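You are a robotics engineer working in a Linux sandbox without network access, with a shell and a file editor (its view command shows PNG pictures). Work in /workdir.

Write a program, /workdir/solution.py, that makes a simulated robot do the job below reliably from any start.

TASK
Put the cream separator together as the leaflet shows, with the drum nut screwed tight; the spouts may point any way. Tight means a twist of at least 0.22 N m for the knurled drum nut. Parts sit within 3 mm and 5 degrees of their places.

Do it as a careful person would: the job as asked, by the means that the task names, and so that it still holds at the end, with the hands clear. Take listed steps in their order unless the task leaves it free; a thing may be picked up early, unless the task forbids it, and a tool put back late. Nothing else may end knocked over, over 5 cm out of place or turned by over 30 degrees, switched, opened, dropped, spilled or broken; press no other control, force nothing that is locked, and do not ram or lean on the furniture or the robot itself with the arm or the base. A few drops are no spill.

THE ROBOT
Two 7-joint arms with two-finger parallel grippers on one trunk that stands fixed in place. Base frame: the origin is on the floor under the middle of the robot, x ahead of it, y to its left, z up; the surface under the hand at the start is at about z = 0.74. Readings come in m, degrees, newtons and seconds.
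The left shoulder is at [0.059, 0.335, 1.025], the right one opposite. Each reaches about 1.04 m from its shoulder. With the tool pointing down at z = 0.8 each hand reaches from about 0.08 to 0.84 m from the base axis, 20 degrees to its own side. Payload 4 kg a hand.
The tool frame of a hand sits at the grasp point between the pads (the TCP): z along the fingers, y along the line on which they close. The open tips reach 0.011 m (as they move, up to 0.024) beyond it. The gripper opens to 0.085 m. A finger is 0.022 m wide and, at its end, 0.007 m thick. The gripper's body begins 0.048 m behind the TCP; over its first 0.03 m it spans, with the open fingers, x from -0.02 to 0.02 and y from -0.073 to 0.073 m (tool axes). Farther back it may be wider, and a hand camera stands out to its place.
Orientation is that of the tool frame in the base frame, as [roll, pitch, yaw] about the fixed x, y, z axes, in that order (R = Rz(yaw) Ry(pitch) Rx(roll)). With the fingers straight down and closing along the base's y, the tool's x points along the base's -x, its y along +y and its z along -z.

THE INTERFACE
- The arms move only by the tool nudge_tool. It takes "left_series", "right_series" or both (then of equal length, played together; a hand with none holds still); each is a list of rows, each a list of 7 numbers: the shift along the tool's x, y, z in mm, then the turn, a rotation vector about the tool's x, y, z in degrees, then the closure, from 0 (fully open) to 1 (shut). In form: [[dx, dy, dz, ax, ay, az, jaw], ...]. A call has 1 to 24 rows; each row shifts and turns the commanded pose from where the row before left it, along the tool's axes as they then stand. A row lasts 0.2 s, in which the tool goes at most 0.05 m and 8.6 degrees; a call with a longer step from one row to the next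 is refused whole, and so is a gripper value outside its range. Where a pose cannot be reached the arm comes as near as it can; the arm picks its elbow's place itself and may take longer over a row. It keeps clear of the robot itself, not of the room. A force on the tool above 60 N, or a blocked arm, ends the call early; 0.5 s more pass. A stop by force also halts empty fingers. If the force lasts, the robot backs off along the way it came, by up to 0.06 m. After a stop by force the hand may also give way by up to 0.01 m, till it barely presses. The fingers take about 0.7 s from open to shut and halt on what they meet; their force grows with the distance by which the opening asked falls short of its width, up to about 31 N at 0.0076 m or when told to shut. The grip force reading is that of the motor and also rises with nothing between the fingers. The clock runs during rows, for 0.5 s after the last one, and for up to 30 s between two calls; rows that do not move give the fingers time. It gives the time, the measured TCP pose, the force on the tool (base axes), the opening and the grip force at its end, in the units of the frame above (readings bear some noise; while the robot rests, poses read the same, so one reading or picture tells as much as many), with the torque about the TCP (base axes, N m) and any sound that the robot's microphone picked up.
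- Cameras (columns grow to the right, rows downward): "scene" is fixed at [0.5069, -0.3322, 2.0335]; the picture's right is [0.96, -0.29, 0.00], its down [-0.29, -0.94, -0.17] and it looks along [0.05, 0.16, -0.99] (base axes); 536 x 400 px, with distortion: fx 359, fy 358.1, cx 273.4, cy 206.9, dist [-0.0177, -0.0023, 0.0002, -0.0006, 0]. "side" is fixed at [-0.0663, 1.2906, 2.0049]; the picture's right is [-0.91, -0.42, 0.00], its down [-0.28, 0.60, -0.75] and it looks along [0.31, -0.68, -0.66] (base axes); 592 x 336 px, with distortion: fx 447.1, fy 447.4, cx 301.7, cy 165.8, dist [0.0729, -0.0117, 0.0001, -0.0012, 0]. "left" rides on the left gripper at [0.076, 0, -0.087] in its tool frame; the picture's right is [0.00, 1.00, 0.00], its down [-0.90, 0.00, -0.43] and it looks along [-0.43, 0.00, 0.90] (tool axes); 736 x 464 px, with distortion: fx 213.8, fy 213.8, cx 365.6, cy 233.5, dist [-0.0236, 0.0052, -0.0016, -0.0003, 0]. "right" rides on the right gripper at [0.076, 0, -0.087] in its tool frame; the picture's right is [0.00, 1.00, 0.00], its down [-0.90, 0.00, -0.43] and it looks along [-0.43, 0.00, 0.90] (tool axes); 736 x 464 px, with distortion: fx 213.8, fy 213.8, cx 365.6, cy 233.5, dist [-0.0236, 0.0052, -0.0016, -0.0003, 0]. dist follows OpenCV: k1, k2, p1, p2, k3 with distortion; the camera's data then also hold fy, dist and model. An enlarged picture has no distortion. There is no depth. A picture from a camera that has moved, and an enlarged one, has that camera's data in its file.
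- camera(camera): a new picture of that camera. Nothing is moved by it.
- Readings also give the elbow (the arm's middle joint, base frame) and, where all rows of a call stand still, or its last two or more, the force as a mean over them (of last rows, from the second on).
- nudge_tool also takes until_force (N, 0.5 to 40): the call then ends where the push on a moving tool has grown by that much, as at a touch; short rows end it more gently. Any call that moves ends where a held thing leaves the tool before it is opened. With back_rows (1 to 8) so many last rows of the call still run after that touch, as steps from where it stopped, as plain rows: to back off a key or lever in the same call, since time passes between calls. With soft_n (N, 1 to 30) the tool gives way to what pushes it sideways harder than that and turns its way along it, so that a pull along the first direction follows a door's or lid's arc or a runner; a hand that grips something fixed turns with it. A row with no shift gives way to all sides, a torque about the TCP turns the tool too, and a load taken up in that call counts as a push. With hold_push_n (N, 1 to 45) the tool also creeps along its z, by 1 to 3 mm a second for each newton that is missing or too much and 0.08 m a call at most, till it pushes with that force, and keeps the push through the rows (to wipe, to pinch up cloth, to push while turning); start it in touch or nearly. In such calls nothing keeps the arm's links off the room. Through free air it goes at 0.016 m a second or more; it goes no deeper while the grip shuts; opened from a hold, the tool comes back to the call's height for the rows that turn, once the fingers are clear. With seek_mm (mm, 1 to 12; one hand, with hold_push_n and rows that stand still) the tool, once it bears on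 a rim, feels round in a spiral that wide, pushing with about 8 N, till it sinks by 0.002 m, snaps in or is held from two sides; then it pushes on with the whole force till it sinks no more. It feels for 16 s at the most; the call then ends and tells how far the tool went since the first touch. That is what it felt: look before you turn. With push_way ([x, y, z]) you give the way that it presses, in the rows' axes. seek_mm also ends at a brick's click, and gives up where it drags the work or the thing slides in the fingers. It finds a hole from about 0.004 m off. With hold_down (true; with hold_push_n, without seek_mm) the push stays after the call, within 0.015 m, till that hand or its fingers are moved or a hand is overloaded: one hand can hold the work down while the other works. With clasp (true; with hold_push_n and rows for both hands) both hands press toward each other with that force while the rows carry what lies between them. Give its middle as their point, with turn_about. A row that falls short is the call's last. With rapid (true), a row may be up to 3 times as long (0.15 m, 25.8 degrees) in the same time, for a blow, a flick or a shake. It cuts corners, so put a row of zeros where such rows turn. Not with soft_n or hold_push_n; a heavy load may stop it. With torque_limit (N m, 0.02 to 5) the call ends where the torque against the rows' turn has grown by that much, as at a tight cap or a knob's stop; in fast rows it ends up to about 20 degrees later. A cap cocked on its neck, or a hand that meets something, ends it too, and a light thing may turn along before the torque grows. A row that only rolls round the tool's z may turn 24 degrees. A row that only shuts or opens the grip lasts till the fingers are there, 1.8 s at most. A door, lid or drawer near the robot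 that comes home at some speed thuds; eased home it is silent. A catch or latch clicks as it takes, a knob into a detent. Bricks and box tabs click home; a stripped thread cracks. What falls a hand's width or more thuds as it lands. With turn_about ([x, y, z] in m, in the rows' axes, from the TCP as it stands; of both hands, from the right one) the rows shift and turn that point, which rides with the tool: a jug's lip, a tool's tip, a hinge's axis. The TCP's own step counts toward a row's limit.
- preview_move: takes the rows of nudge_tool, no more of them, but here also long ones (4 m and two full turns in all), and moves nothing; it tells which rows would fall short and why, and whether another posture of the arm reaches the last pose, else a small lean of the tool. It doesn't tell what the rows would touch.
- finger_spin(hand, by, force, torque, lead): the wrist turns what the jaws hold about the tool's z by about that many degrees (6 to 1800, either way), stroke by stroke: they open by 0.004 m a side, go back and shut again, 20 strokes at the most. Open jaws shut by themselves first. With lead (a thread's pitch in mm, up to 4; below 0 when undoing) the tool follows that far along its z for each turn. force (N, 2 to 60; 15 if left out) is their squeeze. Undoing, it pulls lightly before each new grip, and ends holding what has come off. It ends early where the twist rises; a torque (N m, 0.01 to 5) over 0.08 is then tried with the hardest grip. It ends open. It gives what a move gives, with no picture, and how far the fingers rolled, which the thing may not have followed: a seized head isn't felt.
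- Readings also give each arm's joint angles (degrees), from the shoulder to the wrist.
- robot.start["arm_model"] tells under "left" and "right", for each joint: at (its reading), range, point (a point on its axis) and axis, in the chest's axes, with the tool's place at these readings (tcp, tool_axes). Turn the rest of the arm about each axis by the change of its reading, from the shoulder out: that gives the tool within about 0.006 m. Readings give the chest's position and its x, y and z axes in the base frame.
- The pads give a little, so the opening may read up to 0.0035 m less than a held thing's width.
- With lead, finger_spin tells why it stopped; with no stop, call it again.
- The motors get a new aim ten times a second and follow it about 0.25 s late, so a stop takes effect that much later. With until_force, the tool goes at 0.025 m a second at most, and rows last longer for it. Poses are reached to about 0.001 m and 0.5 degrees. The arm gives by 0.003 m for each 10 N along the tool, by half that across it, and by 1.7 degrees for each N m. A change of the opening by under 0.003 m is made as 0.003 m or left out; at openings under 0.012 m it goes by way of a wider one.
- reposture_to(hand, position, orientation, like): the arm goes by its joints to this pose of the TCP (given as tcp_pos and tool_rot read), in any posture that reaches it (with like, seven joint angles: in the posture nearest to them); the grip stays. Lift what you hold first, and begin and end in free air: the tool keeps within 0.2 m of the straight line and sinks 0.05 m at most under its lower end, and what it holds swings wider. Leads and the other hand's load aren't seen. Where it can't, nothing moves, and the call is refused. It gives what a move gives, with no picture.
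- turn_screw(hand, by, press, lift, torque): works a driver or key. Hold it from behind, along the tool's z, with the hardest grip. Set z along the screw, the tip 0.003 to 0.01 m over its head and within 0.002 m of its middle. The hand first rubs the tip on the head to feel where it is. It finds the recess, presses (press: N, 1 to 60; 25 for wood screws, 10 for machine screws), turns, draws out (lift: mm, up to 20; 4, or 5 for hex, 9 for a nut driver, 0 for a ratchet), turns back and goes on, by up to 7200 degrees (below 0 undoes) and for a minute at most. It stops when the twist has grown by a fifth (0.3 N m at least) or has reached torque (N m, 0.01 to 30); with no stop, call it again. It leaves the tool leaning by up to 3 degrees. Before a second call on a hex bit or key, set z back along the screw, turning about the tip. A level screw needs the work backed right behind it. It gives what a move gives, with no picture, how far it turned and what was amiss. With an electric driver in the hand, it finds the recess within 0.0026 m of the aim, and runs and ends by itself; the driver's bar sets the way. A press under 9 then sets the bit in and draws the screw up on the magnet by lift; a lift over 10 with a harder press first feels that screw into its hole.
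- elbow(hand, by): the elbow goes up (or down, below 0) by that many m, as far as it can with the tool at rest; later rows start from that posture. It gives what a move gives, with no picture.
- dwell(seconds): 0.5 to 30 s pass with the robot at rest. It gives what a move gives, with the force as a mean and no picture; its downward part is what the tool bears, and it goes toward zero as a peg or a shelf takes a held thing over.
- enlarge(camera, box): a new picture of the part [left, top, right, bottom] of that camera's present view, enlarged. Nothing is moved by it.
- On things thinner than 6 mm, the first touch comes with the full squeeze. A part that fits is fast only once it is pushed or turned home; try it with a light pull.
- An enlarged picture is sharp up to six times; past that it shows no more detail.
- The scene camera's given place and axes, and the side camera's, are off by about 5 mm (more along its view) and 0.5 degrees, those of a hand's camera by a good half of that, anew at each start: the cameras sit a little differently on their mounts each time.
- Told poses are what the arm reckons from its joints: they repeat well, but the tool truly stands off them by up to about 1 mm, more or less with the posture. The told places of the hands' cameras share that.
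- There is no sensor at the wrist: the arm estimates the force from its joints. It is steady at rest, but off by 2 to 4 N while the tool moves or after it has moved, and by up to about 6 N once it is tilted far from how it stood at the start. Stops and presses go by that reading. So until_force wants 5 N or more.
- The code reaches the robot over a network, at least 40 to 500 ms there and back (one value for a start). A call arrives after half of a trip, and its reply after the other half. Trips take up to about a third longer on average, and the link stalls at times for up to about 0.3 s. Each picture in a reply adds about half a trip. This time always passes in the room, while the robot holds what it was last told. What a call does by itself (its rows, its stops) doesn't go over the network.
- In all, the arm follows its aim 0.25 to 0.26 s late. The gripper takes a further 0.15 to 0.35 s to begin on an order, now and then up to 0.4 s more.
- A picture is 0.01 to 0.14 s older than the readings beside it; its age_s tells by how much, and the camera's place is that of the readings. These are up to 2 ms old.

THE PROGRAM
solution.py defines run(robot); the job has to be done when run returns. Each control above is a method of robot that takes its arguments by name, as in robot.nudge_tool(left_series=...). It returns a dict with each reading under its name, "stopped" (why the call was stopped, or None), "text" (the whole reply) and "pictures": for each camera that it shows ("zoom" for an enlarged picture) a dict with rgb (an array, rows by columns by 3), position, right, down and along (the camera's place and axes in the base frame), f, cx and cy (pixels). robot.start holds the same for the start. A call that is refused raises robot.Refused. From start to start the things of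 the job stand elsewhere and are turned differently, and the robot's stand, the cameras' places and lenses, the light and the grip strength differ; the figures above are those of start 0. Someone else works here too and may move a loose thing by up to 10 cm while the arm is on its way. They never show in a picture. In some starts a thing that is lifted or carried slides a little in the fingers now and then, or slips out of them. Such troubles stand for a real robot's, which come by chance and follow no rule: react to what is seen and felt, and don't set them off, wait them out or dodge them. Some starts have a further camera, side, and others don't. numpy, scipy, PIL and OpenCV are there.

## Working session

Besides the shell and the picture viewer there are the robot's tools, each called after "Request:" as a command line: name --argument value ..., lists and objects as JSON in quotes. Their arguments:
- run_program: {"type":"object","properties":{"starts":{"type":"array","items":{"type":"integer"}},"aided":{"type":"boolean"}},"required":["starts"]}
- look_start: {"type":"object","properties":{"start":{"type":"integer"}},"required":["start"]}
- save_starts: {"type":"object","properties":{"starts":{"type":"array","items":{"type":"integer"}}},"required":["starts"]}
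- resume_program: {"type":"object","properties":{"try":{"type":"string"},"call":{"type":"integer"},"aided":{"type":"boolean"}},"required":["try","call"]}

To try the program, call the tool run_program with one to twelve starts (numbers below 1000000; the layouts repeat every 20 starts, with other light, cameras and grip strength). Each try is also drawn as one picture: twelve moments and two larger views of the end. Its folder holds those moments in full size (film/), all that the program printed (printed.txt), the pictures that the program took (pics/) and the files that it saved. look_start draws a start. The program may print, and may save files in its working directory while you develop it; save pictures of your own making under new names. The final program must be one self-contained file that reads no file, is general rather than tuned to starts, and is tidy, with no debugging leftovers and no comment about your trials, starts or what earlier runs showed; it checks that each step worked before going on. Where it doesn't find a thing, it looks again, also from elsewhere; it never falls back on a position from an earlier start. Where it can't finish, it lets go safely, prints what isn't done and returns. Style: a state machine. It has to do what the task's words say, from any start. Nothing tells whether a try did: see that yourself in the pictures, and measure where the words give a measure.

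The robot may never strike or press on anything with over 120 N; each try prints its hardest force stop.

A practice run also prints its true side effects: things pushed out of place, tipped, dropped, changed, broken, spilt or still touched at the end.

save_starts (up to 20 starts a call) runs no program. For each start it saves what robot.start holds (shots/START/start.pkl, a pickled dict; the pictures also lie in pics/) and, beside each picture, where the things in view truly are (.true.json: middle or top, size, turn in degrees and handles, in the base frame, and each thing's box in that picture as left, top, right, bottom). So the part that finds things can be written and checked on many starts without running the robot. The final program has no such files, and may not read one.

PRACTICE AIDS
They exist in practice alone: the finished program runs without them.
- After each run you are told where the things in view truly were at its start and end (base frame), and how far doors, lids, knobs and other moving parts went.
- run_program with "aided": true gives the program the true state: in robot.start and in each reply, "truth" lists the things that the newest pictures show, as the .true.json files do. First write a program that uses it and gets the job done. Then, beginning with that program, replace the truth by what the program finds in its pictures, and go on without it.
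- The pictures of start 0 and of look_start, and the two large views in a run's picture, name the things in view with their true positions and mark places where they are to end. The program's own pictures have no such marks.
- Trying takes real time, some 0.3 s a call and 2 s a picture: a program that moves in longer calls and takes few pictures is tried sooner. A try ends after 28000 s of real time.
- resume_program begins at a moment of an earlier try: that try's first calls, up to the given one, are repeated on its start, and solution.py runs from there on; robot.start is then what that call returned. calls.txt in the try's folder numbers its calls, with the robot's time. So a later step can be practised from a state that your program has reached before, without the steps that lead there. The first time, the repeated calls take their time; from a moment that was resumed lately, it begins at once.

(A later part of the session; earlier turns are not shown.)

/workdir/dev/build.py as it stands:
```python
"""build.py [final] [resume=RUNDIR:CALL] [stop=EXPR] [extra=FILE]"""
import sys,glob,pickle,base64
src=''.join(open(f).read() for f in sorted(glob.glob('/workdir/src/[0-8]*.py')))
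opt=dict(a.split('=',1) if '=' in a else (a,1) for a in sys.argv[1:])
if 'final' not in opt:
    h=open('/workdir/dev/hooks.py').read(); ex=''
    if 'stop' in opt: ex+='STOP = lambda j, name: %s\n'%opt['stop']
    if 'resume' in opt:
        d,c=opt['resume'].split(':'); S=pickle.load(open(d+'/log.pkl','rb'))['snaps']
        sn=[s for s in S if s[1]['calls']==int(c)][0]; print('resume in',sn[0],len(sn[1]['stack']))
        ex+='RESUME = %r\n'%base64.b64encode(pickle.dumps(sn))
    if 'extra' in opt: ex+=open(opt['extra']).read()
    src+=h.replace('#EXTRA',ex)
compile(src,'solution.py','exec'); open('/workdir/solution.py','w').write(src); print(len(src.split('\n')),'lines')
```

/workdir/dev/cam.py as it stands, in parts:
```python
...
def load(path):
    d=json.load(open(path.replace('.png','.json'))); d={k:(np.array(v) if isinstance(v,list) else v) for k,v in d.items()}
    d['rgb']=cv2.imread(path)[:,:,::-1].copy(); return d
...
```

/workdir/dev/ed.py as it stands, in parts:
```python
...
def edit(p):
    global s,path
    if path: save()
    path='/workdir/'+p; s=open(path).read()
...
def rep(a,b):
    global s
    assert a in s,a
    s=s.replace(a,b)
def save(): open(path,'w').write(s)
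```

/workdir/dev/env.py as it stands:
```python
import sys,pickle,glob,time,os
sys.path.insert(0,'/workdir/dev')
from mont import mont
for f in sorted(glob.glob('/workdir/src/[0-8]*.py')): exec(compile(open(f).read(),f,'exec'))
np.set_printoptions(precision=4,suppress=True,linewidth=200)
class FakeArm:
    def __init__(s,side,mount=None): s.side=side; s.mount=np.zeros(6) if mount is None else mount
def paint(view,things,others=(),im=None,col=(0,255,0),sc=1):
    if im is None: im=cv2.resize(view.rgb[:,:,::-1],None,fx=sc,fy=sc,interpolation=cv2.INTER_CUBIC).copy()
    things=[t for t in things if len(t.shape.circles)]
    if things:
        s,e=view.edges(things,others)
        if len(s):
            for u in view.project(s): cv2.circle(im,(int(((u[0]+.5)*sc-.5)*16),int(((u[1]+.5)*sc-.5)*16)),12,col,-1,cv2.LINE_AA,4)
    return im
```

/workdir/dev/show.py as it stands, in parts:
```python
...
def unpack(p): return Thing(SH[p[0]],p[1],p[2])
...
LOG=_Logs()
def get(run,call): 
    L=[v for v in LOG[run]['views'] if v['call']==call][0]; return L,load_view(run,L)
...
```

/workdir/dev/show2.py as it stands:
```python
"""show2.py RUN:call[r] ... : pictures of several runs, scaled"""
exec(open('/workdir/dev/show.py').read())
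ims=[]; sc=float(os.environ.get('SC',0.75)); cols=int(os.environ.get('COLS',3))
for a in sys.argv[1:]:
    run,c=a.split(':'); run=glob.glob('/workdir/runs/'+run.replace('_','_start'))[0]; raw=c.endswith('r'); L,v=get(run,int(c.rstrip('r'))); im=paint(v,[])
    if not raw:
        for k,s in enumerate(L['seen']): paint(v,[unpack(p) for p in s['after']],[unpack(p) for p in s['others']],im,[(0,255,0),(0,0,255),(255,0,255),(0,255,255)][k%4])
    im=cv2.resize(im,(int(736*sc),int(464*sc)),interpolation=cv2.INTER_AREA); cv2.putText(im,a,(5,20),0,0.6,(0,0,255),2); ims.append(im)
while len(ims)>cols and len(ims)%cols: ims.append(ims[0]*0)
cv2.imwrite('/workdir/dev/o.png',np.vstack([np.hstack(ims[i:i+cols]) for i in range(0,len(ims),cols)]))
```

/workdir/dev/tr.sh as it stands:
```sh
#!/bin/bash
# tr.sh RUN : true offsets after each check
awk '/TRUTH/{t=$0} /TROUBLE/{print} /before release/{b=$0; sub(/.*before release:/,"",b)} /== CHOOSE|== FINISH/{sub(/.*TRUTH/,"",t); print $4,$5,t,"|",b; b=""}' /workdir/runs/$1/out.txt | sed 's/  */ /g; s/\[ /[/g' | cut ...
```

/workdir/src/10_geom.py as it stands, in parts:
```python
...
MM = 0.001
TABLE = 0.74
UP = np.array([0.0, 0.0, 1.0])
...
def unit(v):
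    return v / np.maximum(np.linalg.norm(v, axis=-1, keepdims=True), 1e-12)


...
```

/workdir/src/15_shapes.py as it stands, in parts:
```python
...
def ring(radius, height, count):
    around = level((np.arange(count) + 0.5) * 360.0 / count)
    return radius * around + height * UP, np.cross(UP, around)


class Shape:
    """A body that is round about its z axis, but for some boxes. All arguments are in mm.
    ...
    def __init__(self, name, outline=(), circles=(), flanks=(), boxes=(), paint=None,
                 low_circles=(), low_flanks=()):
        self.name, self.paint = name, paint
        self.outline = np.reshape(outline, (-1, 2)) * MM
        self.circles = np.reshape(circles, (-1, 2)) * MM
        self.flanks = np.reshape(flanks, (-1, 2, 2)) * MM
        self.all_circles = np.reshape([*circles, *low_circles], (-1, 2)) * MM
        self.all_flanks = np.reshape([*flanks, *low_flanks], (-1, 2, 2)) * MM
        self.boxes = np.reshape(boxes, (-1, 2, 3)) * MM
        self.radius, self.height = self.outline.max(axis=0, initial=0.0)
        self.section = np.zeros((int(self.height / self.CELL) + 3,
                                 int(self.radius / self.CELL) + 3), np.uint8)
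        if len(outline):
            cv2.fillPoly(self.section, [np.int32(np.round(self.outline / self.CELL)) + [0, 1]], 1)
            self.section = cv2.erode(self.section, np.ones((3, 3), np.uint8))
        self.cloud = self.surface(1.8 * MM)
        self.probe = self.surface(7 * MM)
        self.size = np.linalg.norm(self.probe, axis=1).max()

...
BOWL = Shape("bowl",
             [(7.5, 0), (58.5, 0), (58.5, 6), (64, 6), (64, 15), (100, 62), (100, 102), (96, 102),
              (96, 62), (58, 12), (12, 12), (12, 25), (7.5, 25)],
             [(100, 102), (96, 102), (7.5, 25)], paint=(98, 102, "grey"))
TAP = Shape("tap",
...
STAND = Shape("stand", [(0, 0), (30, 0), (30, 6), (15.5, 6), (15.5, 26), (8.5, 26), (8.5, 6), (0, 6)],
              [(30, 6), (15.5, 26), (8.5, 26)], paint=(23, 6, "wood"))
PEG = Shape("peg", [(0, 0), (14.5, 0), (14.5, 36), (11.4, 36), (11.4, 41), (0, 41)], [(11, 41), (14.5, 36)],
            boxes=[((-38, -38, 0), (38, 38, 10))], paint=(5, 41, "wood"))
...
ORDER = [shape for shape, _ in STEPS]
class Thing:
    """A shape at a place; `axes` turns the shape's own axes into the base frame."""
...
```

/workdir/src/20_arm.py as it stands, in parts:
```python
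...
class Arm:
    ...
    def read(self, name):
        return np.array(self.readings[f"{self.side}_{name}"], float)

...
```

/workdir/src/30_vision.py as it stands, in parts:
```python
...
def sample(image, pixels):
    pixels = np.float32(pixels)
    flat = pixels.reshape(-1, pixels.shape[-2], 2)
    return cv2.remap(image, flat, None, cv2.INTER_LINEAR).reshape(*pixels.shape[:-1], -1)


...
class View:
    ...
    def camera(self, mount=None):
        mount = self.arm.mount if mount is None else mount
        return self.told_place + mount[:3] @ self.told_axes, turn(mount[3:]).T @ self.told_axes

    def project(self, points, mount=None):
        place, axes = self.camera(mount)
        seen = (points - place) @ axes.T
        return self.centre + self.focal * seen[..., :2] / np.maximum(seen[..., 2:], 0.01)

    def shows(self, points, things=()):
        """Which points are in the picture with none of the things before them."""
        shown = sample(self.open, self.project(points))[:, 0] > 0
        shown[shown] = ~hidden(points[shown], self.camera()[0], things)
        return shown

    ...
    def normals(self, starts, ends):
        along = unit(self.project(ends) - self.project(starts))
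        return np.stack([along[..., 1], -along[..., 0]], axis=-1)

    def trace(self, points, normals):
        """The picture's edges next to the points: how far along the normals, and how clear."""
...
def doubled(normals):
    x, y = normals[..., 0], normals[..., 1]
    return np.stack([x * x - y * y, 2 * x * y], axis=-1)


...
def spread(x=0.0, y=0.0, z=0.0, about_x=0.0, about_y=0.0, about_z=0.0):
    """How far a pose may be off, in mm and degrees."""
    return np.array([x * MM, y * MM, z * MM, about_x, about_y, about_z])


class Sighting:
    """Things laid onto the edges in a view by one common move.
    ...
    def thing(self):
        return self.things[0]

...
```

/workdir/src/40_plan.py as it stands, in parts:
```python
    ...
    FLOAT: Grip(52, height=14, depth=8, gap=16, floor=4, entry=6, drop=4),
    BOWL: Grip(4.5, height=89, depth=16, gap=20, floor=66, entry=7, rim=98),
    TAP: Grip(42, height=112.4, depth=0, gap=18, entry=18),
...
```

```bash
cd /workdir; awk '/== TAKE 19/{p=1} p' runs/046_start123/out.txt | cut -c1-250 | tail -45; python3 - <<'E'
import json,glob
for f in sorted(glob.glob('/workdir/shots/0/pics/*.true.json'))[:1]:
    d=json.load(open(f))
    for t in (d if isinstance(d,list) else d.get('things',d)):
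        if any(k in t['name'] for k in('hopper','tap','chamber','float')): print(t)
E
```

```text
 850.8 #451 == TAKE 19 tap at [ 715.63 -341.65  752.92] tilt 93 right cost 1.52 lean 45 take 75 w42 h112 put -95
 857.5 #452     . nudge_tool r n=24  p=[ 613.1 -369.6  967.1] f=[-1.6  0.8 -0.1] tq=[-0.15 -0.24 -0.11] w=60.3 j=[-29  40 -17  72 -19  72  78]  
 860.2 #453     . nudge_tool r n=10  p=[ 684.6 -456.7  795.1] f=[-1.2  1.  -0.3] tq=[-0.1   0.01 -0.15] w=60.3 j=[-40  72 -26  51 -19  72 112]  
 860.2 #454    TRUTH skim(+0.7 -1.1 862) cream(-0.8 -0.6 888) chamber(+0.0 -1.0 932) float(+0.0 -1.0 944) hopper(+0.0 -1.0 1010) | motor est-true [-1.29 -0.02]
 860.2 #454    see tap 1 sup 0.86 n 131 [ 1.35  0.74  0.91  0.    0.   -0.1 ]
 862.6 #455     . nudge_tool r n=4 {'until_force': 8.0} p=[ 686.8 -456.4  766.3] f=[-2.3  0.5  0. ] tq=[-0.07 -0.08 -0.29] w=60.3 j=[-40  74 -26  52 -20  70 114]  
 862.6 #456    TRUTH skim(+0.7 -1.1 862) cream(-0.8 -0.6 888) chamber(+0.0 -1.0 932) float(+0.0 -1.0 944) hopper(+0.0 -1.0 1010) | motor est-true [-1.29 -0.02]
 862.6 #456    see tap 1 sup 0.74 n 111 [ 0.39  1.27 -0.06  0.    0.    0.05]
 863.7 #457     . nudge_tool r n=1  p=[ 686.9 -455.4  764.2] f=[-1.7  0.  -0.8] tq=[ 0.07 -0.16 -0.2 ] w=60.3 j=[-40  75 -26  51 -19  70 113]  
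 865.4 #458     . nudge_tool r n=1  p=[ 686.9 -455.2  764.4] f=[-1.7 -0.1 -0.9] tq=[ 0.12 -0.19 -0.21] w=43.9 j=[-40  75 -26  51 -19  70 113]  
 865.4 #458 == LIFT 19 
 866.9 #459     . nudge_tool r n=4  p=[ 686.7 -455.   776.9] f=[-2.1 -0.2 -1.6] tq=[ 0.16 -0.11 -0.34] w=43.9 j=[-40  73 -26  51 -19  71 112]  
 866.9 #459 == CARRY 19 
 872.4 #460     . nudge_tool r n=24  p=[ 738.7 -361.2 1163.3] f=[-2.5  0.1 -1.1] tq=[ 0.1  -0.28 -0.31] w=43.9 j=[-26  42 -12  43 -38  82   9]  
 876.4 #461     . nudge_tool r n=16  p=[ 611.4 -224.2 1119.8] f=[-1.1 -0.4 -0.4] tq=[-0.01 -0.04 -0.15] w=43.9 j=[-15  34  -3  66 -46  89 -78]  
 876.4 #461 == FIT 19 
 876.4 #462    TRUTH skim(+0.7 -1.1 862) cream(-0.8 -0.6 888) chamber(+0.0 -1.0 932) float(+0.0 -1.0 944) hopper(+0.0 -1.0 1010) tap(+0.0 -1.0 1062) | motor est-true [-1.29 -0.02]
 876.4 #462    see tap 1 sup 0.74 n 100 [ 0.08 -0.16 -0.07  0.26 -0.44  0.18]
 876.4 #462    see tap 1 sup 0.74 n 100 [ 0.09 -0.14 -0.08  0.34 -0.45  0.25]
 876.4 #462    see tap 1 sup 0.74 n 100 [ 0.09 -0.1  -0.07  0.59 -0.44  0.46]
 876.4 #462    see bowl 19 sup 0.80 n 130 [-0.07 -2.78 -0.81  0.    0.    0.  ]
 878.2 #463     . nudge_tool r n=3 {'until_force': 8.0} p=[ 612.1 -224.5 1109.3] f=[-2.   0.5 -0.4] tq=[-0.05 -0.31 -0.14] w=43.9 j=[-15  34  -3  66 -46  88 -78]  
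 878.2 #464    TRUTH skim(+0.7 -1.1 862) cream(-0.8 -0.6 888) chamber(+0.0 -1.0 932) float(+0.0 -1.0 944) hopper(+0.0 -1.0 1010) tap(+1.0 -2.0 1051) | motor est-true [-1.36 -2.8 ]
 878.2 #464    see tap 1 sup 0.80 n 108 [-0.17  0.05  0.23 -0.06  0.1  -0.12]
 878.2 #464    see bowl 19 sup 0.85 n 135 [ 0.11  0.1  -0.6   0.    0.    0.  ]
 881.6 #465     . nudge_tool r n=11 {'until_force': 8.0} p=[ 611.7 -225.4 1085.7] f=[-2.4  0.6  4.4] tq=[ 0.04 -0.09 -0.2 ] w=43.9 j=[-15  35  -3  69 -46  85 -75]  
 881.6 #465    before release: held-seat [ 0.15  0.12 -1.58] tilt 0.1 hand dir [-0.09 -1.  ]
 881.6 #466    TRUTH skim(+0.7 -1.1 862) cream(-0.8 -0.6 888) chamber(+0.0 -2.0 932) float(+0.0 -2.0 944) hopper(+0.0 -3.0 1010) tap(+0.0 -3.0 1028) | motor est-true [-1.26 -2.71]
 883.5 #467     . nudge_tool r n=1  p=[ 611.6 -225.3 1085.7] f=[-1.8  1.2 -0.7] tq=[-0.03 -0.12 -0.16] w=52.8 j=[-15  35  -3  69 -46  86 -75]  
 883.5 #467    after release
 883.5 #468    TRUTH skim(+0.7 -1.1 862) cream(-0.8 -0.6 888) chamber(+0.0 -2.0 932) float(+0.0 -2.0 944) hopper(+0.0 -3.0 1010) tap(+0.0 -3.0 1028) | motor est-true [-1.26 -2.71]
 883.5 #468 == CHECK 19 
 884.9 #469     . nudge_tool r n=2  p=[ 611.8 -226.1 1117.2] f=[-2.   1.3 -0.3] tq=[-0.11 -0.07 -0.27] w=52.8 j=[-15  34  -3  65 -46  89 -79]  
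 884.9 #470    TRUTH skim(+0.7 -1.1 862) cream(-0.8 -0.6 888) chamber(+0.0 -2.0 932) float(+0.0 -2.0 944) hopper(+0.0 -3.0 1010) tap(+0.0 -3.0 1028) | motor est-true [-1.26 -2.71]
 884.9 #470    see bowl 19 sup 0.87 n 122 [-0.27 -1.63 -0.63  0.    0.    0.  ]
 884.9 #470    see tap 1 sup 0.85 n 116 [ 0.05 -0.29 -0.42  0.66 -0.22  0.  ]
 884.9 #470 == CHOOSE 20 
 884.9 #470 == FINISH 20 
 889.6 #471     . nudge_tool r n=18  p=[ 330.3 -499.4 1130.5] f=[-1.   0.7 -0.7] tq=[-0.13 -0.07 -0.01] w=52.8 j=[-30   1   2  90   0  89   3]  
{'name': 'float chamber', 'centre': [0.613, -0.483, 0.774], 'size': [0.128, 0.128, 0.068], 'yaw': -90.0, 'tilt': 0, 'foot_top_z': [0.74, 0.808], 'box': [-10, 210, 46, 285]}
```

```bash
cd /workdir; python3 - <<'E'
import json,glob
seen=set()
for f in sorted(glob.glob('/workdir/shots/*/pics/*.true.json')):
    d=json.load(open(f))
    for t in (d if isinstance(d,list) else d.get('things',d)):
        if t['name'] not in seen and any(k in t['name'] for k in('hopper','tap','chamber','float')): seen.add(t['name']); print(t)
E
SC=1 COLS=2 python3 dev/show2.py 046_123:462r 046_123:462 046_123:470r 046_123:470
```

```text
{'name': 'float chamber', 'centre': [0.613, -0.483, 0.774], 'size': [0.128, 0.128, 0.068], 'yaw': -90.0, 'tilt': 0, 'foot_top_z': [0.74, 0.808], 'box': [-10, 210, 46, 285]}
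```

View /workdir/dev/o.png

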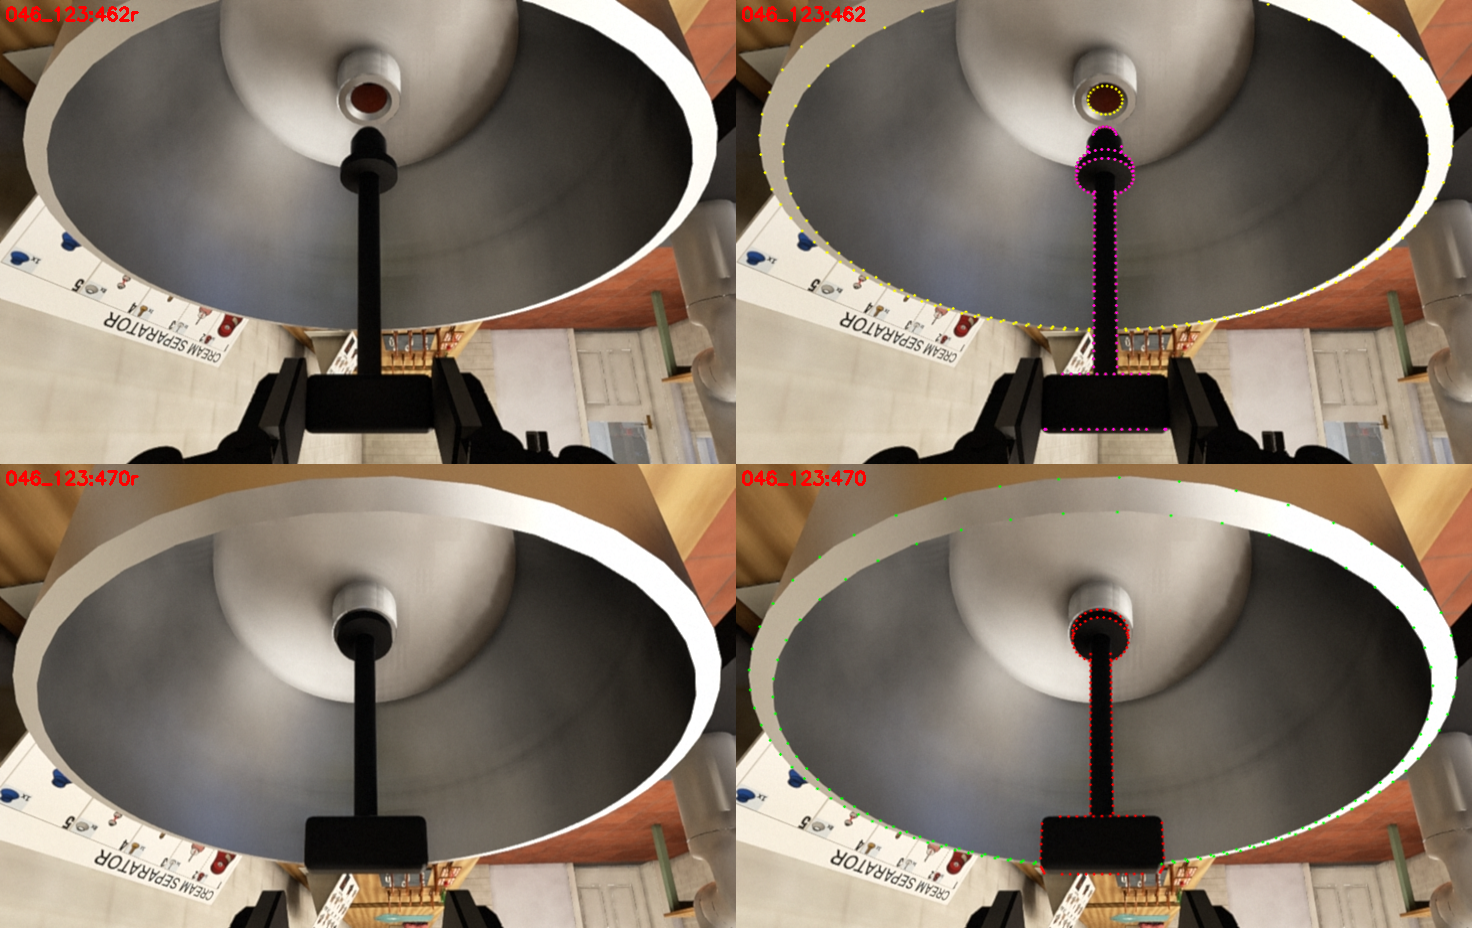

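```bash
cd /workdir; cat dev/show.py; cat > dev/t45.py <<'E'
"""t45.py batches: fits (r,z) of the bowl's circles with the axis fixed where earlier views put it"""
exec(open('/workdir/dev/show.py').read())
def score(view,place,r,z,others):
    pts,d=ring(r*MM,z*MM,120); pts=pts+place
    ok=view.shows(pts,[Thing(BOWL,place-0.003*UP),*others])
    if ok.sum()<15: return 0
    n=view.normals(pts[ok],pts[ok]+0.2*MM*d[ok])
    return (sample(view.field,view.project(pts[ok]))*doubled(n)).sum(-1).mean()
rows=[]
for run in sorted(sum([glob.glob('/workdir/runs/%s_*'%a) for a in sys.argv[1:]],[])):
    V=[(v,s) for v in LOG[run]['views'] for s in v['seen'] if len(s['before'])==19 and s['state']=='FIT']
    if not V: continue
    v,s=V[0]; L,view=get(run,v['call']); b=unpack(s['before'][-1]); tap=[unpack(p) for p in s['others']]
    r=unit((v['told'][0]-b.place)*[1,1,0]); t=np.cross(UP,r)
    # free fit of single circles: radius by grid, pose by sighting
    out=[]
    for rs,z in ((np.arange(98,103.1,0.5),100),(np.arange(93,98.1,0.5),100),(np.arange(11,14.1,0.5),25),(np.arange(6.5,8.6,0.5),22)):
        best=None
        for rr in rs:
            S=Sighting(view,[Thing(Shape('b',[(0,0),(1,0),(1,1)],[(rr,z)]*3),b.place)],tap+[Thing(Shape('b',np.array(BOWL.outline/MM)-[0,0]),b.place-0.004*UP)],spread(1.5,1.5,1.5))
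            if S.count:
                sc=(sample(view.field,view.project(S.points+S.thing.place))*doubled(S.normals)).sum(-1).sum()/S.shown
                e=(S.thing.place-b.place)*1e3
                if best is None or sc>best[0]: best=(sc,rr,e@r,e@t,e[2]+z)
        out+=best or [np.nan]*5
    rows.append(out); print(run[-12:],' | '.join('%.2f R%.1f %+.1f %+.1f z%.1f'%tuple(out[k:k+5]) for k in range(0,20,5)), 'cam',((v['told'][0]-b.place)*1e3@np.array([r,UP]).T).round())
print(np.nanmedian(rows,0).reshape(-1,5).round(2)); print(np.nanstd(rows,0).reshape(-1,5).round(2))
E
python3 dev/t45.py 044 046
```

```text
"""show.py RUN call [call...] : pictures with the fitted edges"""
exec(open('/workdir/dev/env.py').read())
SH={s.name:s for s in [*ORDER,STAND,PEG,LEAFLET]}
SH["rack"]=PEG
def unpack(p): return Thing(SH[p[0]],p[1],p[2])
def load_view(run,L):
    fs=sorted(glob.glob(f'{run}/pics/*_zoom.png'),key=lambda f:int(os.path.basename(f).split('_')[0])) 
    first=min(v['call'] for v in LOG[run]['views']); 
    idx=[v['call'] for v in LOG[run]['views']].index(L['call'])
    f=fs[idx+len(fs)-len(LOG[run]['views'])]
    rgb=cv2.imread(f)[:,:,::-1].copy(); p,a,fo,c=L['told']
    pic=dict(rgb=rgb,position=p,right=a[0],down=a[1],along=a[2],f=fo,cx=c[0],cy=c[1])
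    tp,ta,w=L['tool']; pads,front,_=hand_boxes(w)
    return View(pic,FakeArm(L['side'],L['mount']),[tp+box_points(lo-MM,hi+MM,1.0)@ta.T for lo,hi in (*pads,*front)])
class _Logs(dict):
    def __missing__(s,run): s[run]=pickle.load(open(run+'/log.pkl','rb')); return s[run]
LOG=_Logs()
def get(run,call): 
    L=[v for v in LOG[run]['views'] if v['call']==call][0]; return L,load_view(run,L)
if __file__.endswith('show.py'):
    run=sys.argv[1]; ims=[]
    for c in sys.argv[2:]:
        raw=c.endswith('r'); L,v=get(run,int(c.rstrip('r'))); im=paint(v,[])
        if not raw:
            for k,s in enumerate(L['seen']):
                paint(v,[unpack(p) for p in s['after']],[unpack(p) for p in s['others']],im,[(0,255,0),(0,0,255),(255,0,255),(0,255,255)][k%4])
        cv2.putText(im,c,(5,20),0,0.7,(0,0,255),2); ims.append(im)
    while len(ims)>1 and len(ims)%2: ims.append(ims[0]*0)
    out=np.vstack([np.hstack(ims[i:i+2]) for i in range(0,len(ims),2)])
    cv2.imwrite('/workdir/dev/o.png',out)
044_start116 0.77 R98.0 -3.3 -0.5 z100.2 | 0.77 R96.5 -1.1 -0.6 z101.2 | 0.64 R13.0 +2.4 -0.6 z28.0 | 0.71 R8.0 -0.8 -0.4 z22.6 cam [134. 162.]
044_start117 0.76 R99.0 -3.0 +1.2 z99.6 | 0.76 R93.0 +5.0 +1.0 z104.1 | 0.52 R13.0 +1.9 +1.5 z27.0 | 0.68 R8.0 +0.8 +1.2 z23.2 cam [133. 174.]
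044_start118 0.83 R98.0 -1.7 -1.1 z101.2 | 0.83 R97.5 -1.0 -1.1 z101.4 | 0.47 R14.0 -1.8 -1.1 z23.6 | 0.63 R8.0 +0.6 -1.1 z23.3 cam [135. 159.]
044_start119 0.79 R98.0 -3.2 -2.0 z100.2 | 0.79 R96.5 -1.1 -1.9 z101.1 | 0.49 R13.5 -1.7 -1.9 z23.8 | 0.73 R8.0 -1.0 -1.8 z22.3 cam [135. 161.]
044_start120 0.75 R99.5 -3.5 -1.3 z100.0 | 0.75 R93.5 +4.7 -1.4 z103.3 | 0.50 R13.0 +2.1 -1.4 z26.5 | 0.73 R8.0 +0.2 -1.1 z22.5 cam [136. 161.]
044_start121 0.84 R98.0 -0.2 +0.6 z100.0 | 0.85 R93.0 +6.6 +0.5 z103.9 | 0.57 R13.5 +2.6 +1.1 z25.1 | 0.70 R8.0 +1.6 +0.6 z21.7 cam [135. 176.]
044_start122 0.86 R98.0 -0.4 +0.2 z100.1 | 0.87 R94.0 +5.3 +0.1 z103.1 | 0.51 R14.0 +0.8 -0.1 z23.2 | 0.77 R8.0 +1.5 +0.1 z22.1 cam [133. 172.]
044_start123 0.53 R100.5 -0.9 +3.2 z99.7 | 0.52 R97.5 -0.0 +0.3 z102.0 | 0.50 R11.5 +1.3 +2.8 z25.8 | 0.74 R8.0 +0.8 +1.2 z22.3 cam [134. 158.]
044_start124 0.74 R101.0 -4.7 -0.2 z98.5 | 0.74 R95.5 +2.8 -0.3 z101.9 | 0.44 R11.5 +0.8 +1.2 z25.3 | 0.73 R8.0 +0.6 -0.3 z21.7 cam [134. 160.]
044_start125 0.66 R101.5 -4.0 -0.1 z98.8 | 0.66 R97.5 +1.2 +0.0 z101.1 | 0.51 R13.5 +1.7 -0.2 z24.1 | 0.77 R8.0 +1.4 -0.1 z21.6 cam [133. 162.]
044_start126 0.87 R99.0 -2.5 -0.8 z100.3 | 0.87 R94.5 +3.6 -0.7 z103.0 | 0.53 R13.5 +0.8 -0.9 z25.2 | 0.64 R8.0 +0.6 -0.8 z22.6 cam [133. 160.]
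044_start127 0.77 R98.5 -1.7 +0.6 z100.2 | 0.77 R95.0 +3.1 +0.5 z102.4 | 0.59 R14.0 -1.6 +0.3 z22.2 | 0.71 R8.0 +1.1 +0.7 z22.8 cam [135. 160.]
046_start123 0.79 R98.5 -0.8 +0.2 z99.4 | 0.79 R94.0 +5.5 +0.2 z102.3 | 0.55 R13.5 +0.9 +0.2 z23.2 | 0.74 R8.0 +1.3 +0.3 z21.5 cam [136. 159.]
[[  0.77  98.5   -2.51  -0.12 100.04]
 [  0.77  95.     3.07   0.01 102.32]
 [  0.51  13.5    0.88  -0.15  25.07]
 [  0.73   8.     0.8   -0.1   22.35]]
[[0.09 1.18 1.39 1.24 0.65]
 [0.09 1.65 2.67 0.82 0.99]
 [0.05 0.8  1.49 1.26 1.62]
 [0.04 0.   0.77 0.89 0.58]]
```

```bash
cd /workdir; cat > dev/t46.py <<'E'
"""t46.py batches: joint least squares of the bowl's circles"""
exec(open('/workdir/dev/show.py').read())
from scipy.optimize import least_squares
data=[]
for run in sorted(sum([glob.glob('/workdir/runs/%s_*'%a) for a in sys.argv[1:]],[])):
    top=[(v,s) for v in LOG[run]['views'] for s in v['seen'] if s['state']=='CHECK' and len(s['before'])==1 and s['before'][0][0]=='bowl'][-1:]
    obl=[(v,s) for v in LOG[run]['views'] for s in v['seen'] if len(s['before'])==19 and s['state']=='FIT'][:1]
    tab=[(v,s) for v in LOG[run]['views'] for s in v['seen'] if s['state']=='TAKE' and s['before'][0][0]=='bowl'][:1]
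    if not(top and obl and tab) or run.endswith('044_start123'): continue
    data.append([(get(run,v['call'])[1],unpack(s['after'][-1]).place*[1,1,0]+z*UP,[unpack(p) for p in s['others'] if p[0]=='tap']) for (v,s),z in ((tab[0],TABLE),(top[0],TABLE+0.22),(obl[0],TABLE+0.22))])
C=np.array([[100,101],[96,101],[8,22.3],[12.5,25]],float)
for it in range(5):
    obs=[]
    for k,views in enumerate(data):
        for j,(view,place,others) in enumerate(views):
            S=Sighting(view,[Thing(Shape('b',np.clip(BOWL.outline/MM-[0,3],0,999),C),place)],others,spread(1,1,0.5)); place[:2]=S.thing.place[:2]
            for c,(r,z) in enumerate(C):
                pts,d=ring(r*MM,z*MM,80 if r>50 else 24); ok=view.shows(pts+S.thing.place,[S.thing,*others])
                if ok.sum()<3: continue
                P=pts[ok]+S.thing.place; n=view.normals(P,P+0.2*MM*d[ok]); g,cl=view.trace(P,n); good=(cl>0.5)&(abs(g)<2.5)
                obs.append((k,j,c,view,unit(pts[ok]*[1,1,0])[good],n[good],((view.project(P)*n).sum(-1)+g)[good],place.copy()))
    N=len(data)
    def res(x):
        c=x[:8].reshape(4,2); off=x[8:].reshape(N,3,3); out=[]
        for k,j,ci,view,u,n,t,place in obs:
            if len(u): out.append((view.project(place+(off[k,j]+u*c[ci,0]+c[ci,1]*UP)*MM)*n).sum(-1)-t)
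        out.append(off[:,:,2].ravel()/0.7*3)
        out.append(np.array([(data[k][2][1]-data[k][1][1])[:2]/MM+off[k,2,:2]-off[k,1,:2] for k in range(N)]).ravel()/1.0*3)
        return np.concatenate(out)
    x=least_squares(res,np.r_[C.ravel(),np.zeros(N*9)],loss='soft_l1',f_scale=1.5,max_nfev=8).x; C=x[:8].reshape(4,2); off=x[8:].reshape(N,3,3)
    rad=[((data[k][2][1]-data[k][1][1])/MM+off[k,2]-off[k,1])@unit((data[k][2][0].camera()[0]-data[k][2][1])*[1,1,0]) for k in range(N)]
    print(C.round(2).tolist(),'z',off[:,:,2].mean(0).round(2),'radial %.2f sd %.2f'%(np.mean(rad),np.std(rad)),'rms %.2f'%res(x).std(),[sum(len(o[4]) for o in obs if o[2]==c) for c in range(4)])
E
time python3 dev/t46.py 044 046
```

```text
[[100.33, 102.01], [96.15, 102.05], [8.18, 23.3], [13.38, 25.63]] z [ 0.36  0.3  -0.43] radial 1.15 sd 0.89 rms 0.63 [2051, 2249, 802, 644]
[[101.05, 101.31], [96.88, 101.32], [8.27, 22.0], [13.59, 24.2]] z [ 0.12  0.12 -0.18] radial -0.07 sd 0.49 rms 0.58 [2054, 2250, 822, 692]
[[101.07, 101.29], [96.9, 101.3], [8.27, 21.96], [13.62, 24.15]] z [ 0.12  0.12 -0.17] radial -0.11 sd 0.49 rms 0.58 [2055, 2250, 824, 702]
[[101.07, 101.29], [96.9, 101.3], [8.27, 21.96], [13.61, 24.14]] z [ 0.12  0.12 -0.17] radial -0.11 sd 0.49 rms 0.58 [2053, 2249, 824, 705]
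[[101.07, 101.29], [96.9, 101.3], [8.27, 21.96], [13.61, 24.15]] z [ 0.12  0.12 -0.17] radial -0.11 sd 0.49 rms 0.58 [2053, 2248, 824, 704]
real	0m25.122s
user	0m30.614s
sys	0m0.288s
```

```bash
cd /workdir; cat dev/ed.py; python3 - <<'E'
exec(open('/workdir/dev/ed.py').read())
edit('src/15_shapes.py')
rep('''             [(7.5, 0), (58.5, 0), (58.5, 6), (64, 6), (64, 15), (100, 62), (100, 102), (96, 102),
              (96, 62), (58, 12), (12, 12), (12, 25), (7.5, 25)],
             [(100, 102), (96, 102), (7.5, 25)], paint=(98, 102, "grey"))''',
'''             [(8.2, 0), (58.5, 0), (58.5, 6), (64, 6), (64, 15), (101, 62), (101, 101.3), (96.9, 101.3),
              (96.9, 62), (58, 12), (13.5, 12), (13.5, 24.2), (10.4, 24.2), (8.2, 22)],
             [(101, 101.3), (96.9, 101.3), (8.2, 22)], paint=(99, 101.3, "grey"))''')
save()
edit('src/40_plan.py')
rep('floor=66, entry=7, rim=98)','floor=66, entry=7, rim=99)')
save()
E
python3 dev/build.py resume=runs/044_start123:349 extra=dev/x_truth.py
```

```text
s=path=None
def edit(p):
    global s,path
    if path: save()
    path='/workdir/'+p; s=open(path).read()
def sub(a,b,new):
    global s
    i=s.index(a); j=s.index(b,i) if b else len(s); s=s[:i]+new+s[j:]
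def rep(a,b):
    global s
    assert a in s,a
    s=s.replace(a,b)
def save(): open(path,'w').write(s)
resume in CHOOSE 14
2402 lines
```

Request:
resume_program --try "044_start123" --call 349 --aided true

```text
start 123: the program ran to its end; ended at 1745 s after 336 calls; force stops 0; side effects: none; picture: runs/047_start123/film.png
truly, at the start (base frame, m): separator motor base middle [0.613, -0.205, 0.796], turned -5.0 degrees; drum base middle [0.444, -0.022, 0.787], turned -97.0 degrees; brass distributor middle [0.596, -0.381, 0.768], turned 150.0 degrees; cone disc middle [0.421, 0.282, 0.771], turned -86.0 degrees; cone disc middle [0.427, 0.194, 0.771], turned -86.0 degrees; cone disc middle [0.433, 0.106, 0.771], turned -86.0 degrees; cone disc middle [0.509, 0.288, 0.771], turned -86.0 degrees; cone disc middle [0.515, 0.2, 0.771], turned -86.0 degrees; cone disc middle [0.521, 0.112, 0.771], turned -86.0 degrees; cone disc middle [0.597, 0.294, 0.771], turned -86.0 degrees; cone disc middle [0.603, 0.206, 0.771], turned -86.0 degrees; blue parting cone middle [0.609, 0.118, 0.776], turned -86.0 degrees; drum hood middle [0.387, -0.282, 0.774], turned 107.0 degrees; white skim spout middle [0.393, -0.541, 0.756], turned 147.0 degrees; yellow cream spout middle [0.856, -0.595, 0.756], turned 34.0 degrees; float chamber middle [0.593, -0.644, 0.774], turned 102.0 degrees
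truly, at the end (base frame, m): separator motor base middle [0.613, -0.205, 0.796], turned -5.0 degrees; drum base middle [0.613, -0.205, 0.875], turned -99.0 degrees; drum hood middle [0.613, -0.206, 0.875], turned 104.0 degrees; white skim spout middle [0.597, -0.18, 0.862], turned -149.0 degrees; yellow cream spout middle [0.625, -0.225, 0.888], turned 31.0 degrees; float chamber middle [0.613, -0.205, 0.932], turned 101.0 degrees; orange float middle [0.613, -0.205, 0.944], turned 145.0 degrees; milk hopper middle [0.863, -0.32, 0.79], turned -21.0 degrees; black tap key middle [0.662, -0.399, 0.75], turned 0.0 degrees; knurled drum nut middle [0.613, -0.205, 0.917], turned 49.0 degrees
Not put together: bowl, tap. Last trouble: the bowl is not to be found.
stack 18 ['#433 the bowl is not where it was', '#483 the bowl is not to be found', '#535 the bowl is not to be found', '#588 the bowl is not to be found', '#635 the bowl is not to be found']
```

```bash
cd /workdir; awk '/== CHOOSE 18/{n++} n>=2' runs/047_start123/out.txt | grep -v TRUTH | cut -c1-200 | head -12; awk '/== CHOOSE 18/{n++} n>=2' runs/046_start123/out.txt | grep -v TRUTH | cut -c1-200 | head -8; SC=0.8 COLS=2 python3 dev/show2.py 047_123:433r 047_123:433
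```

```text
 820.4 #431 == CHOOSE 18 
 820.4 #431 == TAKE 18 bowl at [ 862.38 -320.58  740.  ] tilt 0 right cost 0.42 lean 20 take 20 w5 h89 put 20
 825.9 #432     . nudge_tool r n=18  p=[ 825.9 -227.4  881.3] f=[-1.9  0.6 -0.9] tq=[-0.11 -0.35  0.02] w=25.2 j=[ 4 60 -6 42  0 59 15]  
 825.9 #433    see bowl 1 sup 1.00 n 12 [-0.05 -3.88 -0.03  0.    0.    0.  ]
 825.9 #433 == RECOVER 18 
 825.9 #433 TROUBLE 2 the bowl is not where it was
 827.0 #434     . nudge_tool r n=1  p=[ 825.7 -226.9  881.7] f=[-2.   0.7 -1.1] tq=[-0.1  -0.27 -0.05] w=25.2 j=[ 4 60 -6 43  0 58 14]  
 828.5 #435     . nudge_tool r n=4  p=[ 825.9 -227.1  911.8] f=[-2.1  0.1 -1.1] tq=[-0.13 -0.37 -0.22] w=25.2 j=[ 4 59 -6 39  0 63 14]  
 828.5 #435 == SEARCH 18 
 831.3 #436     . nudge_tool r n=10  p=[ 720.4 -385.3 1082.7] f=[-0.9  0.7 -1.5] tq=[-0.19 -0.12  0.14] w=25.2 j=[-12  43  -9  39  -2  85  31]  
 838.4 #438     . nudge_tool r n=11  p=[ 715.8 -265.4 1082.5] f=[-1.6 -0.3 -0.3] tq=[-0.03 -0.25  0.04] w=25.2 j=[ 11  41   5  42   3  84 -27]  
 844.4 #440     . nudge_tool r n=7  p=[ 664.2 -359.1 1064.2] f=[-0.6 -0.5 -0.2] tq=[-0.07 -0.08  0.  ] w=25.2 j=[-3 45 -1 36  0 99  3]  
 819.4 #431 == CHOOSE 18 
 819.4 #431 == TAKE 18 bowl at [ 862.38 -320.58  740.  ] tilt 0 right cost 0.42 lean 20 take 20 w5 h89 put 20
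 826.1 #432     . nudge_tool r n=24  p=[ 804.8 -276.5  888.2] f=[-2.2  0.4 -1.3] tq=[-0.15 -0.23 -0.07] w=25.2 j=[  3  57   2  46  -7  61 -13]  
 828.4 #433     . nudge_tool r n=8  p=[ 826.6 -228.4  882.2] f=[-2.1  0.  -0.5] tq=[-0.17 -0.23 -0.17] w=25.2 j=[ 4 60 -5 42 -1 59 15]  
 828.4 #434    see bowl 1 sup 0.89 n 132 [0.05 1.5  0.58 0.   0.   0.  ]
 831.5 #435     . nudge_tool r n=5 {'until_force': 8.0} p=[ 827.1 -227.2  836.9] f=[-1.6  2.2  0. ] tq=[-0.31 -0.14 -0.07] w=25.2 j=[ 4 62 -5 46 -1 53 15]  
 831.5 #436    see bowl 1 sup 0.83 n 107 [0.04 0.27 0.12 0.   0.   0.  ]
 833.3 #437     . nudge_tool r n=1  p=[ 828.1 -229.1  840.1] f=[-3.2 -0.9  2.3] tq=[-0.75 -0.28 -0.13] w=2.9 j=[ 5 62 -4 45  0 54 14]  
```

View /workdir/dev/o.png

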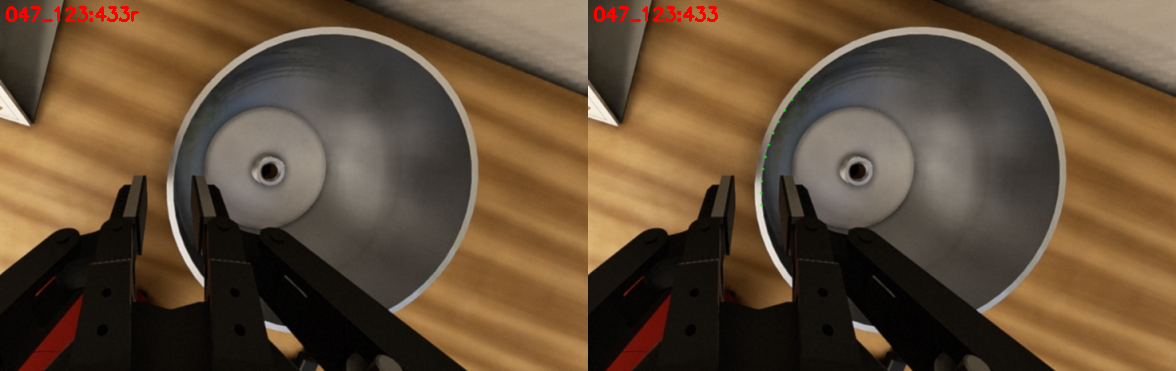

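```bash
cd /workdir; cat > dev/t47.py <<'E'
exec(open('/workdir/dev/env.py').read())
for s in dict.fromkeys([*ORDER,STAND,PEG]): print(s.name,s.section.shape,s.section[-1].sum(),s.section[:,-1].sum(),s.section[0].sum())
E
python3 dev/t47.py; python3 - <<'E'
exec(open('/workdir/dev/ed.py').read())
edit('src/15_shapes.py')
rep('''        self.section = np.zeros((int(self.height / self.CELL) + 3,
                                 int(self.radius / self.CELL) + 3), np.uint8)''','''        self.section = np.zeros((round(self.height / self.CELL) + 4, round(self.radius / self.CELL) + 4), np.uint8)''')
save()
E
python3 dev/build.py resume=runs/044_start123:349 extra=dev/x_truth.py; python3 dev/t47.py | grep -v ") 0 0 0"
```

```text
motor base (227, 175) 0 0 0
drum base (189, 83) 0 0 0
distributor (117, 59) 0 0 0
cone disc (35, 61) 0 0 0
parting cone (57, 61) 0 0 0
drum hood (139, 78) 0 0 0
drum nut (35, 37) 0 0 0
skim spout (67, 131) 0 0 0
cream spout (67, 131) 0 0 0
float chamber (139, 131) 0 0 0
float (43, 55) 0 0 0
bowl (205, 205) 7 0 0
tap (211, 27) 0 0 0
stand (55, 63) 0 0 0
peg (85, 32) 0 0 0
resume in CHOOSE 14
2401 lines
```

Request:
resume_program --try "044_start123" --call 349 --aided true

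```text
start 123: the program ran to its end; ended at 895 s after 121 calls; force stops 0; side effects: none; picture: runs/048_start123/film.png
truly, at the start (base frame, m): separator motor base middle [0.613, -0.205, 0.796], turned -5.0 degrees; drum base middle [0.444, -0.022, 0.787], turned -97.0 degrees; brass distributor middle [0.596, -0.381, 0.768], turned 150.0 degrees; cone disc middle [0.421, 0.282, 0.771], turned -86.0 degrees; cone disc middle [0.427, 0.194, 0.771], turned -86.0 degrees; cone disc middle [0.433, 0.106, 0.771], turned -86.0 degrees; cone disc middle [0.509, 0.288, 0.771], turned -86.0 degrees; cone disc middle [0.515, 0.2, 0.771], turned -86.0 degrees; cone disc middle [0.521, 0.112, 0.771], turned -86.0 degrees; cone disc middle [0.597, 0.294, 0.771], turned -86.0 degrees; cone disc middle [0.603, 0.206, 0.771], turned -86.0 degrees; blue parting cone middle [0.609, 0.118, 0.776], turned -86.0 degrees; drum hood middle [0.387, -0.282, 0.774], turned 107.0 degrees; white skim spout middle [0.393, -0.541, 0.756], turned 147.0 degrees; yellow cream spout middle [0.856, -0.595, 0.756], turned 34.0 degrees; float chamber middle [0.593, -0.644, 0.774], turned 102.0 degrees
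truly, at the end (base frame, m): separator motor base middle [0.613, -0.205, 0.796], turned -5.0 degrees; drum base middle [0.613, -0.205, 0.875], turned -99.0 degrees; drum hood middle [0.613, -0.206, 0.875], turned 104.0 degrees; white skim spout middle [0.597, -0.18, 0.862], turned -149.0 degrees; yellow cream spout middle [0.625, -0.224, 0.888], turned 32.0 degrees; float chamber middle [0.614, -0.206, 0.932], turned 101.0 degrees; orange float middle [0.613, -0.206, 0.944], turned 145.0 degrees; milk hopper middle [0.614, -0.206, 1.01], turned -20.0 degrees; black tap key middle [0.614, -0.206, 1.028], turned 175.0 degrees; knurled drum nut middle [0.613, -0.205, 0.917], turned 49.0 degrees
stack 20
```

```bash
cd /workdir; bash dev/tr.sh 048_start123 | tail -4; awk '/== TAKE 18 bowl/{p=1} p' runs/048_start123/out.txt | grep " see " | cut -c1-200
```

```text
CHOOSE 18 skim(-0.3 -1.1 862) cream(-0.2 +0.5 888) chamber(+0.0 -1.0 932) float(+0.0 -1.0 944) | motor est-true [0.1 -0.9] | held-seat [48.13 -133.91 -205.52] tilt 92.8 hand dir [-0. -1.]
CHOOSE 19 skim(-0.3 -1.1 862) cream(-0.2 +0.5 888) chamber(+1.0 -1.0 932) float(+0.0 -1.0 944) hopper(+1.0 -1.0 1010) | motor est-true [0.26 -1.18] | held-seat [-0.33 0.73 -0.26] tilt 0.3 hand dir [-0.39 0.92]
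CHOOSE 20 skim(-0.3 -1.1 862) cream(-0.2 +0.5 888) chamber(+1.0 -1.0 932) float(+0.0 -1.0 944) hopper(+1.0 -1.0 1010) tap(+1.0 -1.0 1028) | motor est-true [0.16 -1.57] | held-seat [-0.74 0.32 0.09] tilt 0.3 hand dir [-0.06 -1. ]
FINISH 20 skim(-0.3 -1.1 862) cream(-0.2 +0.5 888) chamber(+1.0 -1.0 932) float(+0.0 -1.0 944) hopper(+1.0 -1.0 1010) tap(+1.0 -1.0 1028) | motor est-true [0.16 -1.57] | 
 826.9 #433    see bowl 1 sup 0.92 n 138 [-0.    0.5  -0.39  0.    0.    0.  ]
 829.9 #435    see bowl 1 sup 0.89 n 117 [ 0.04  0.13 -0.19  0.    0.    0.  ]
 838.2 #439    see bowl 1 sup 0.80 n 106 [ 0.24 -1.85  0.36  4.   -0.07  0.99]
 838.2 #440    see float 18 sup 0.88 n 87 [ 0.17 -0.27 -0.33  0.    0.    0.  ]
 840.9 #442    see bowl 1 sup 0.87 n 115 [ 0.08 -0.27 -0.37  0.04  0.09  0.13]
 843.1 #444    see bowl 1 sup 0.89 n 118 [-0.   -0.    0.02  0.    0.01 -0.  ]
 849.3 #450    see float 18 sup 0.00 n 0 [0. 0. 0. 0. 0. 0.]
 849.3 #450    see bowl 1 sup 0.92 n 135 [ 0.57  0.12 -0.14 -0.09 -0.15  0.  ]
 859.2 #453    see tap 1 sup 0.82 n 125 [ 0.56  0.68  1.16  0.    0.   -0.27]
 861.6 #455    see tap 1 sup 0.87 n 130 [-0.11  0.23  0.91  0.    0.    0.1 ]
 878.6 #461    see tap 1 sup 0.86 n 113 [ 2.68 -0.66 -1.99 -0.38 -1.67  0.13]
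 878.6 #461    see bowl 19 sup 0.89 n 125 [ 0.23  0.02 -0.66  0.    0.    0.  ]
 883.5 #463    see tap 1 sup 0.81 n 108 [ 0.22  0.06 -0.5   0.09 -0.32 -0.05]
 883.5 #463    see bowl 19 sup 0.87 n 120 [-0.33 -0.42 -0.57  0.    0.    0.  ]
 890.0 #469    see bowl 19 sup 0.87 n 122 [-0.19  0.13 -0.37  0.    0.    0.  ]
 890.0 #469    see tap 1 sup 0.87 n 118 [-0.49 -0.47 -0.4   0.7  -0.51  0.  ]
```

```bash
cd /workdir; cp -r src backup/src_f; python3 dev/build.py
```

```text
2368 lines
```

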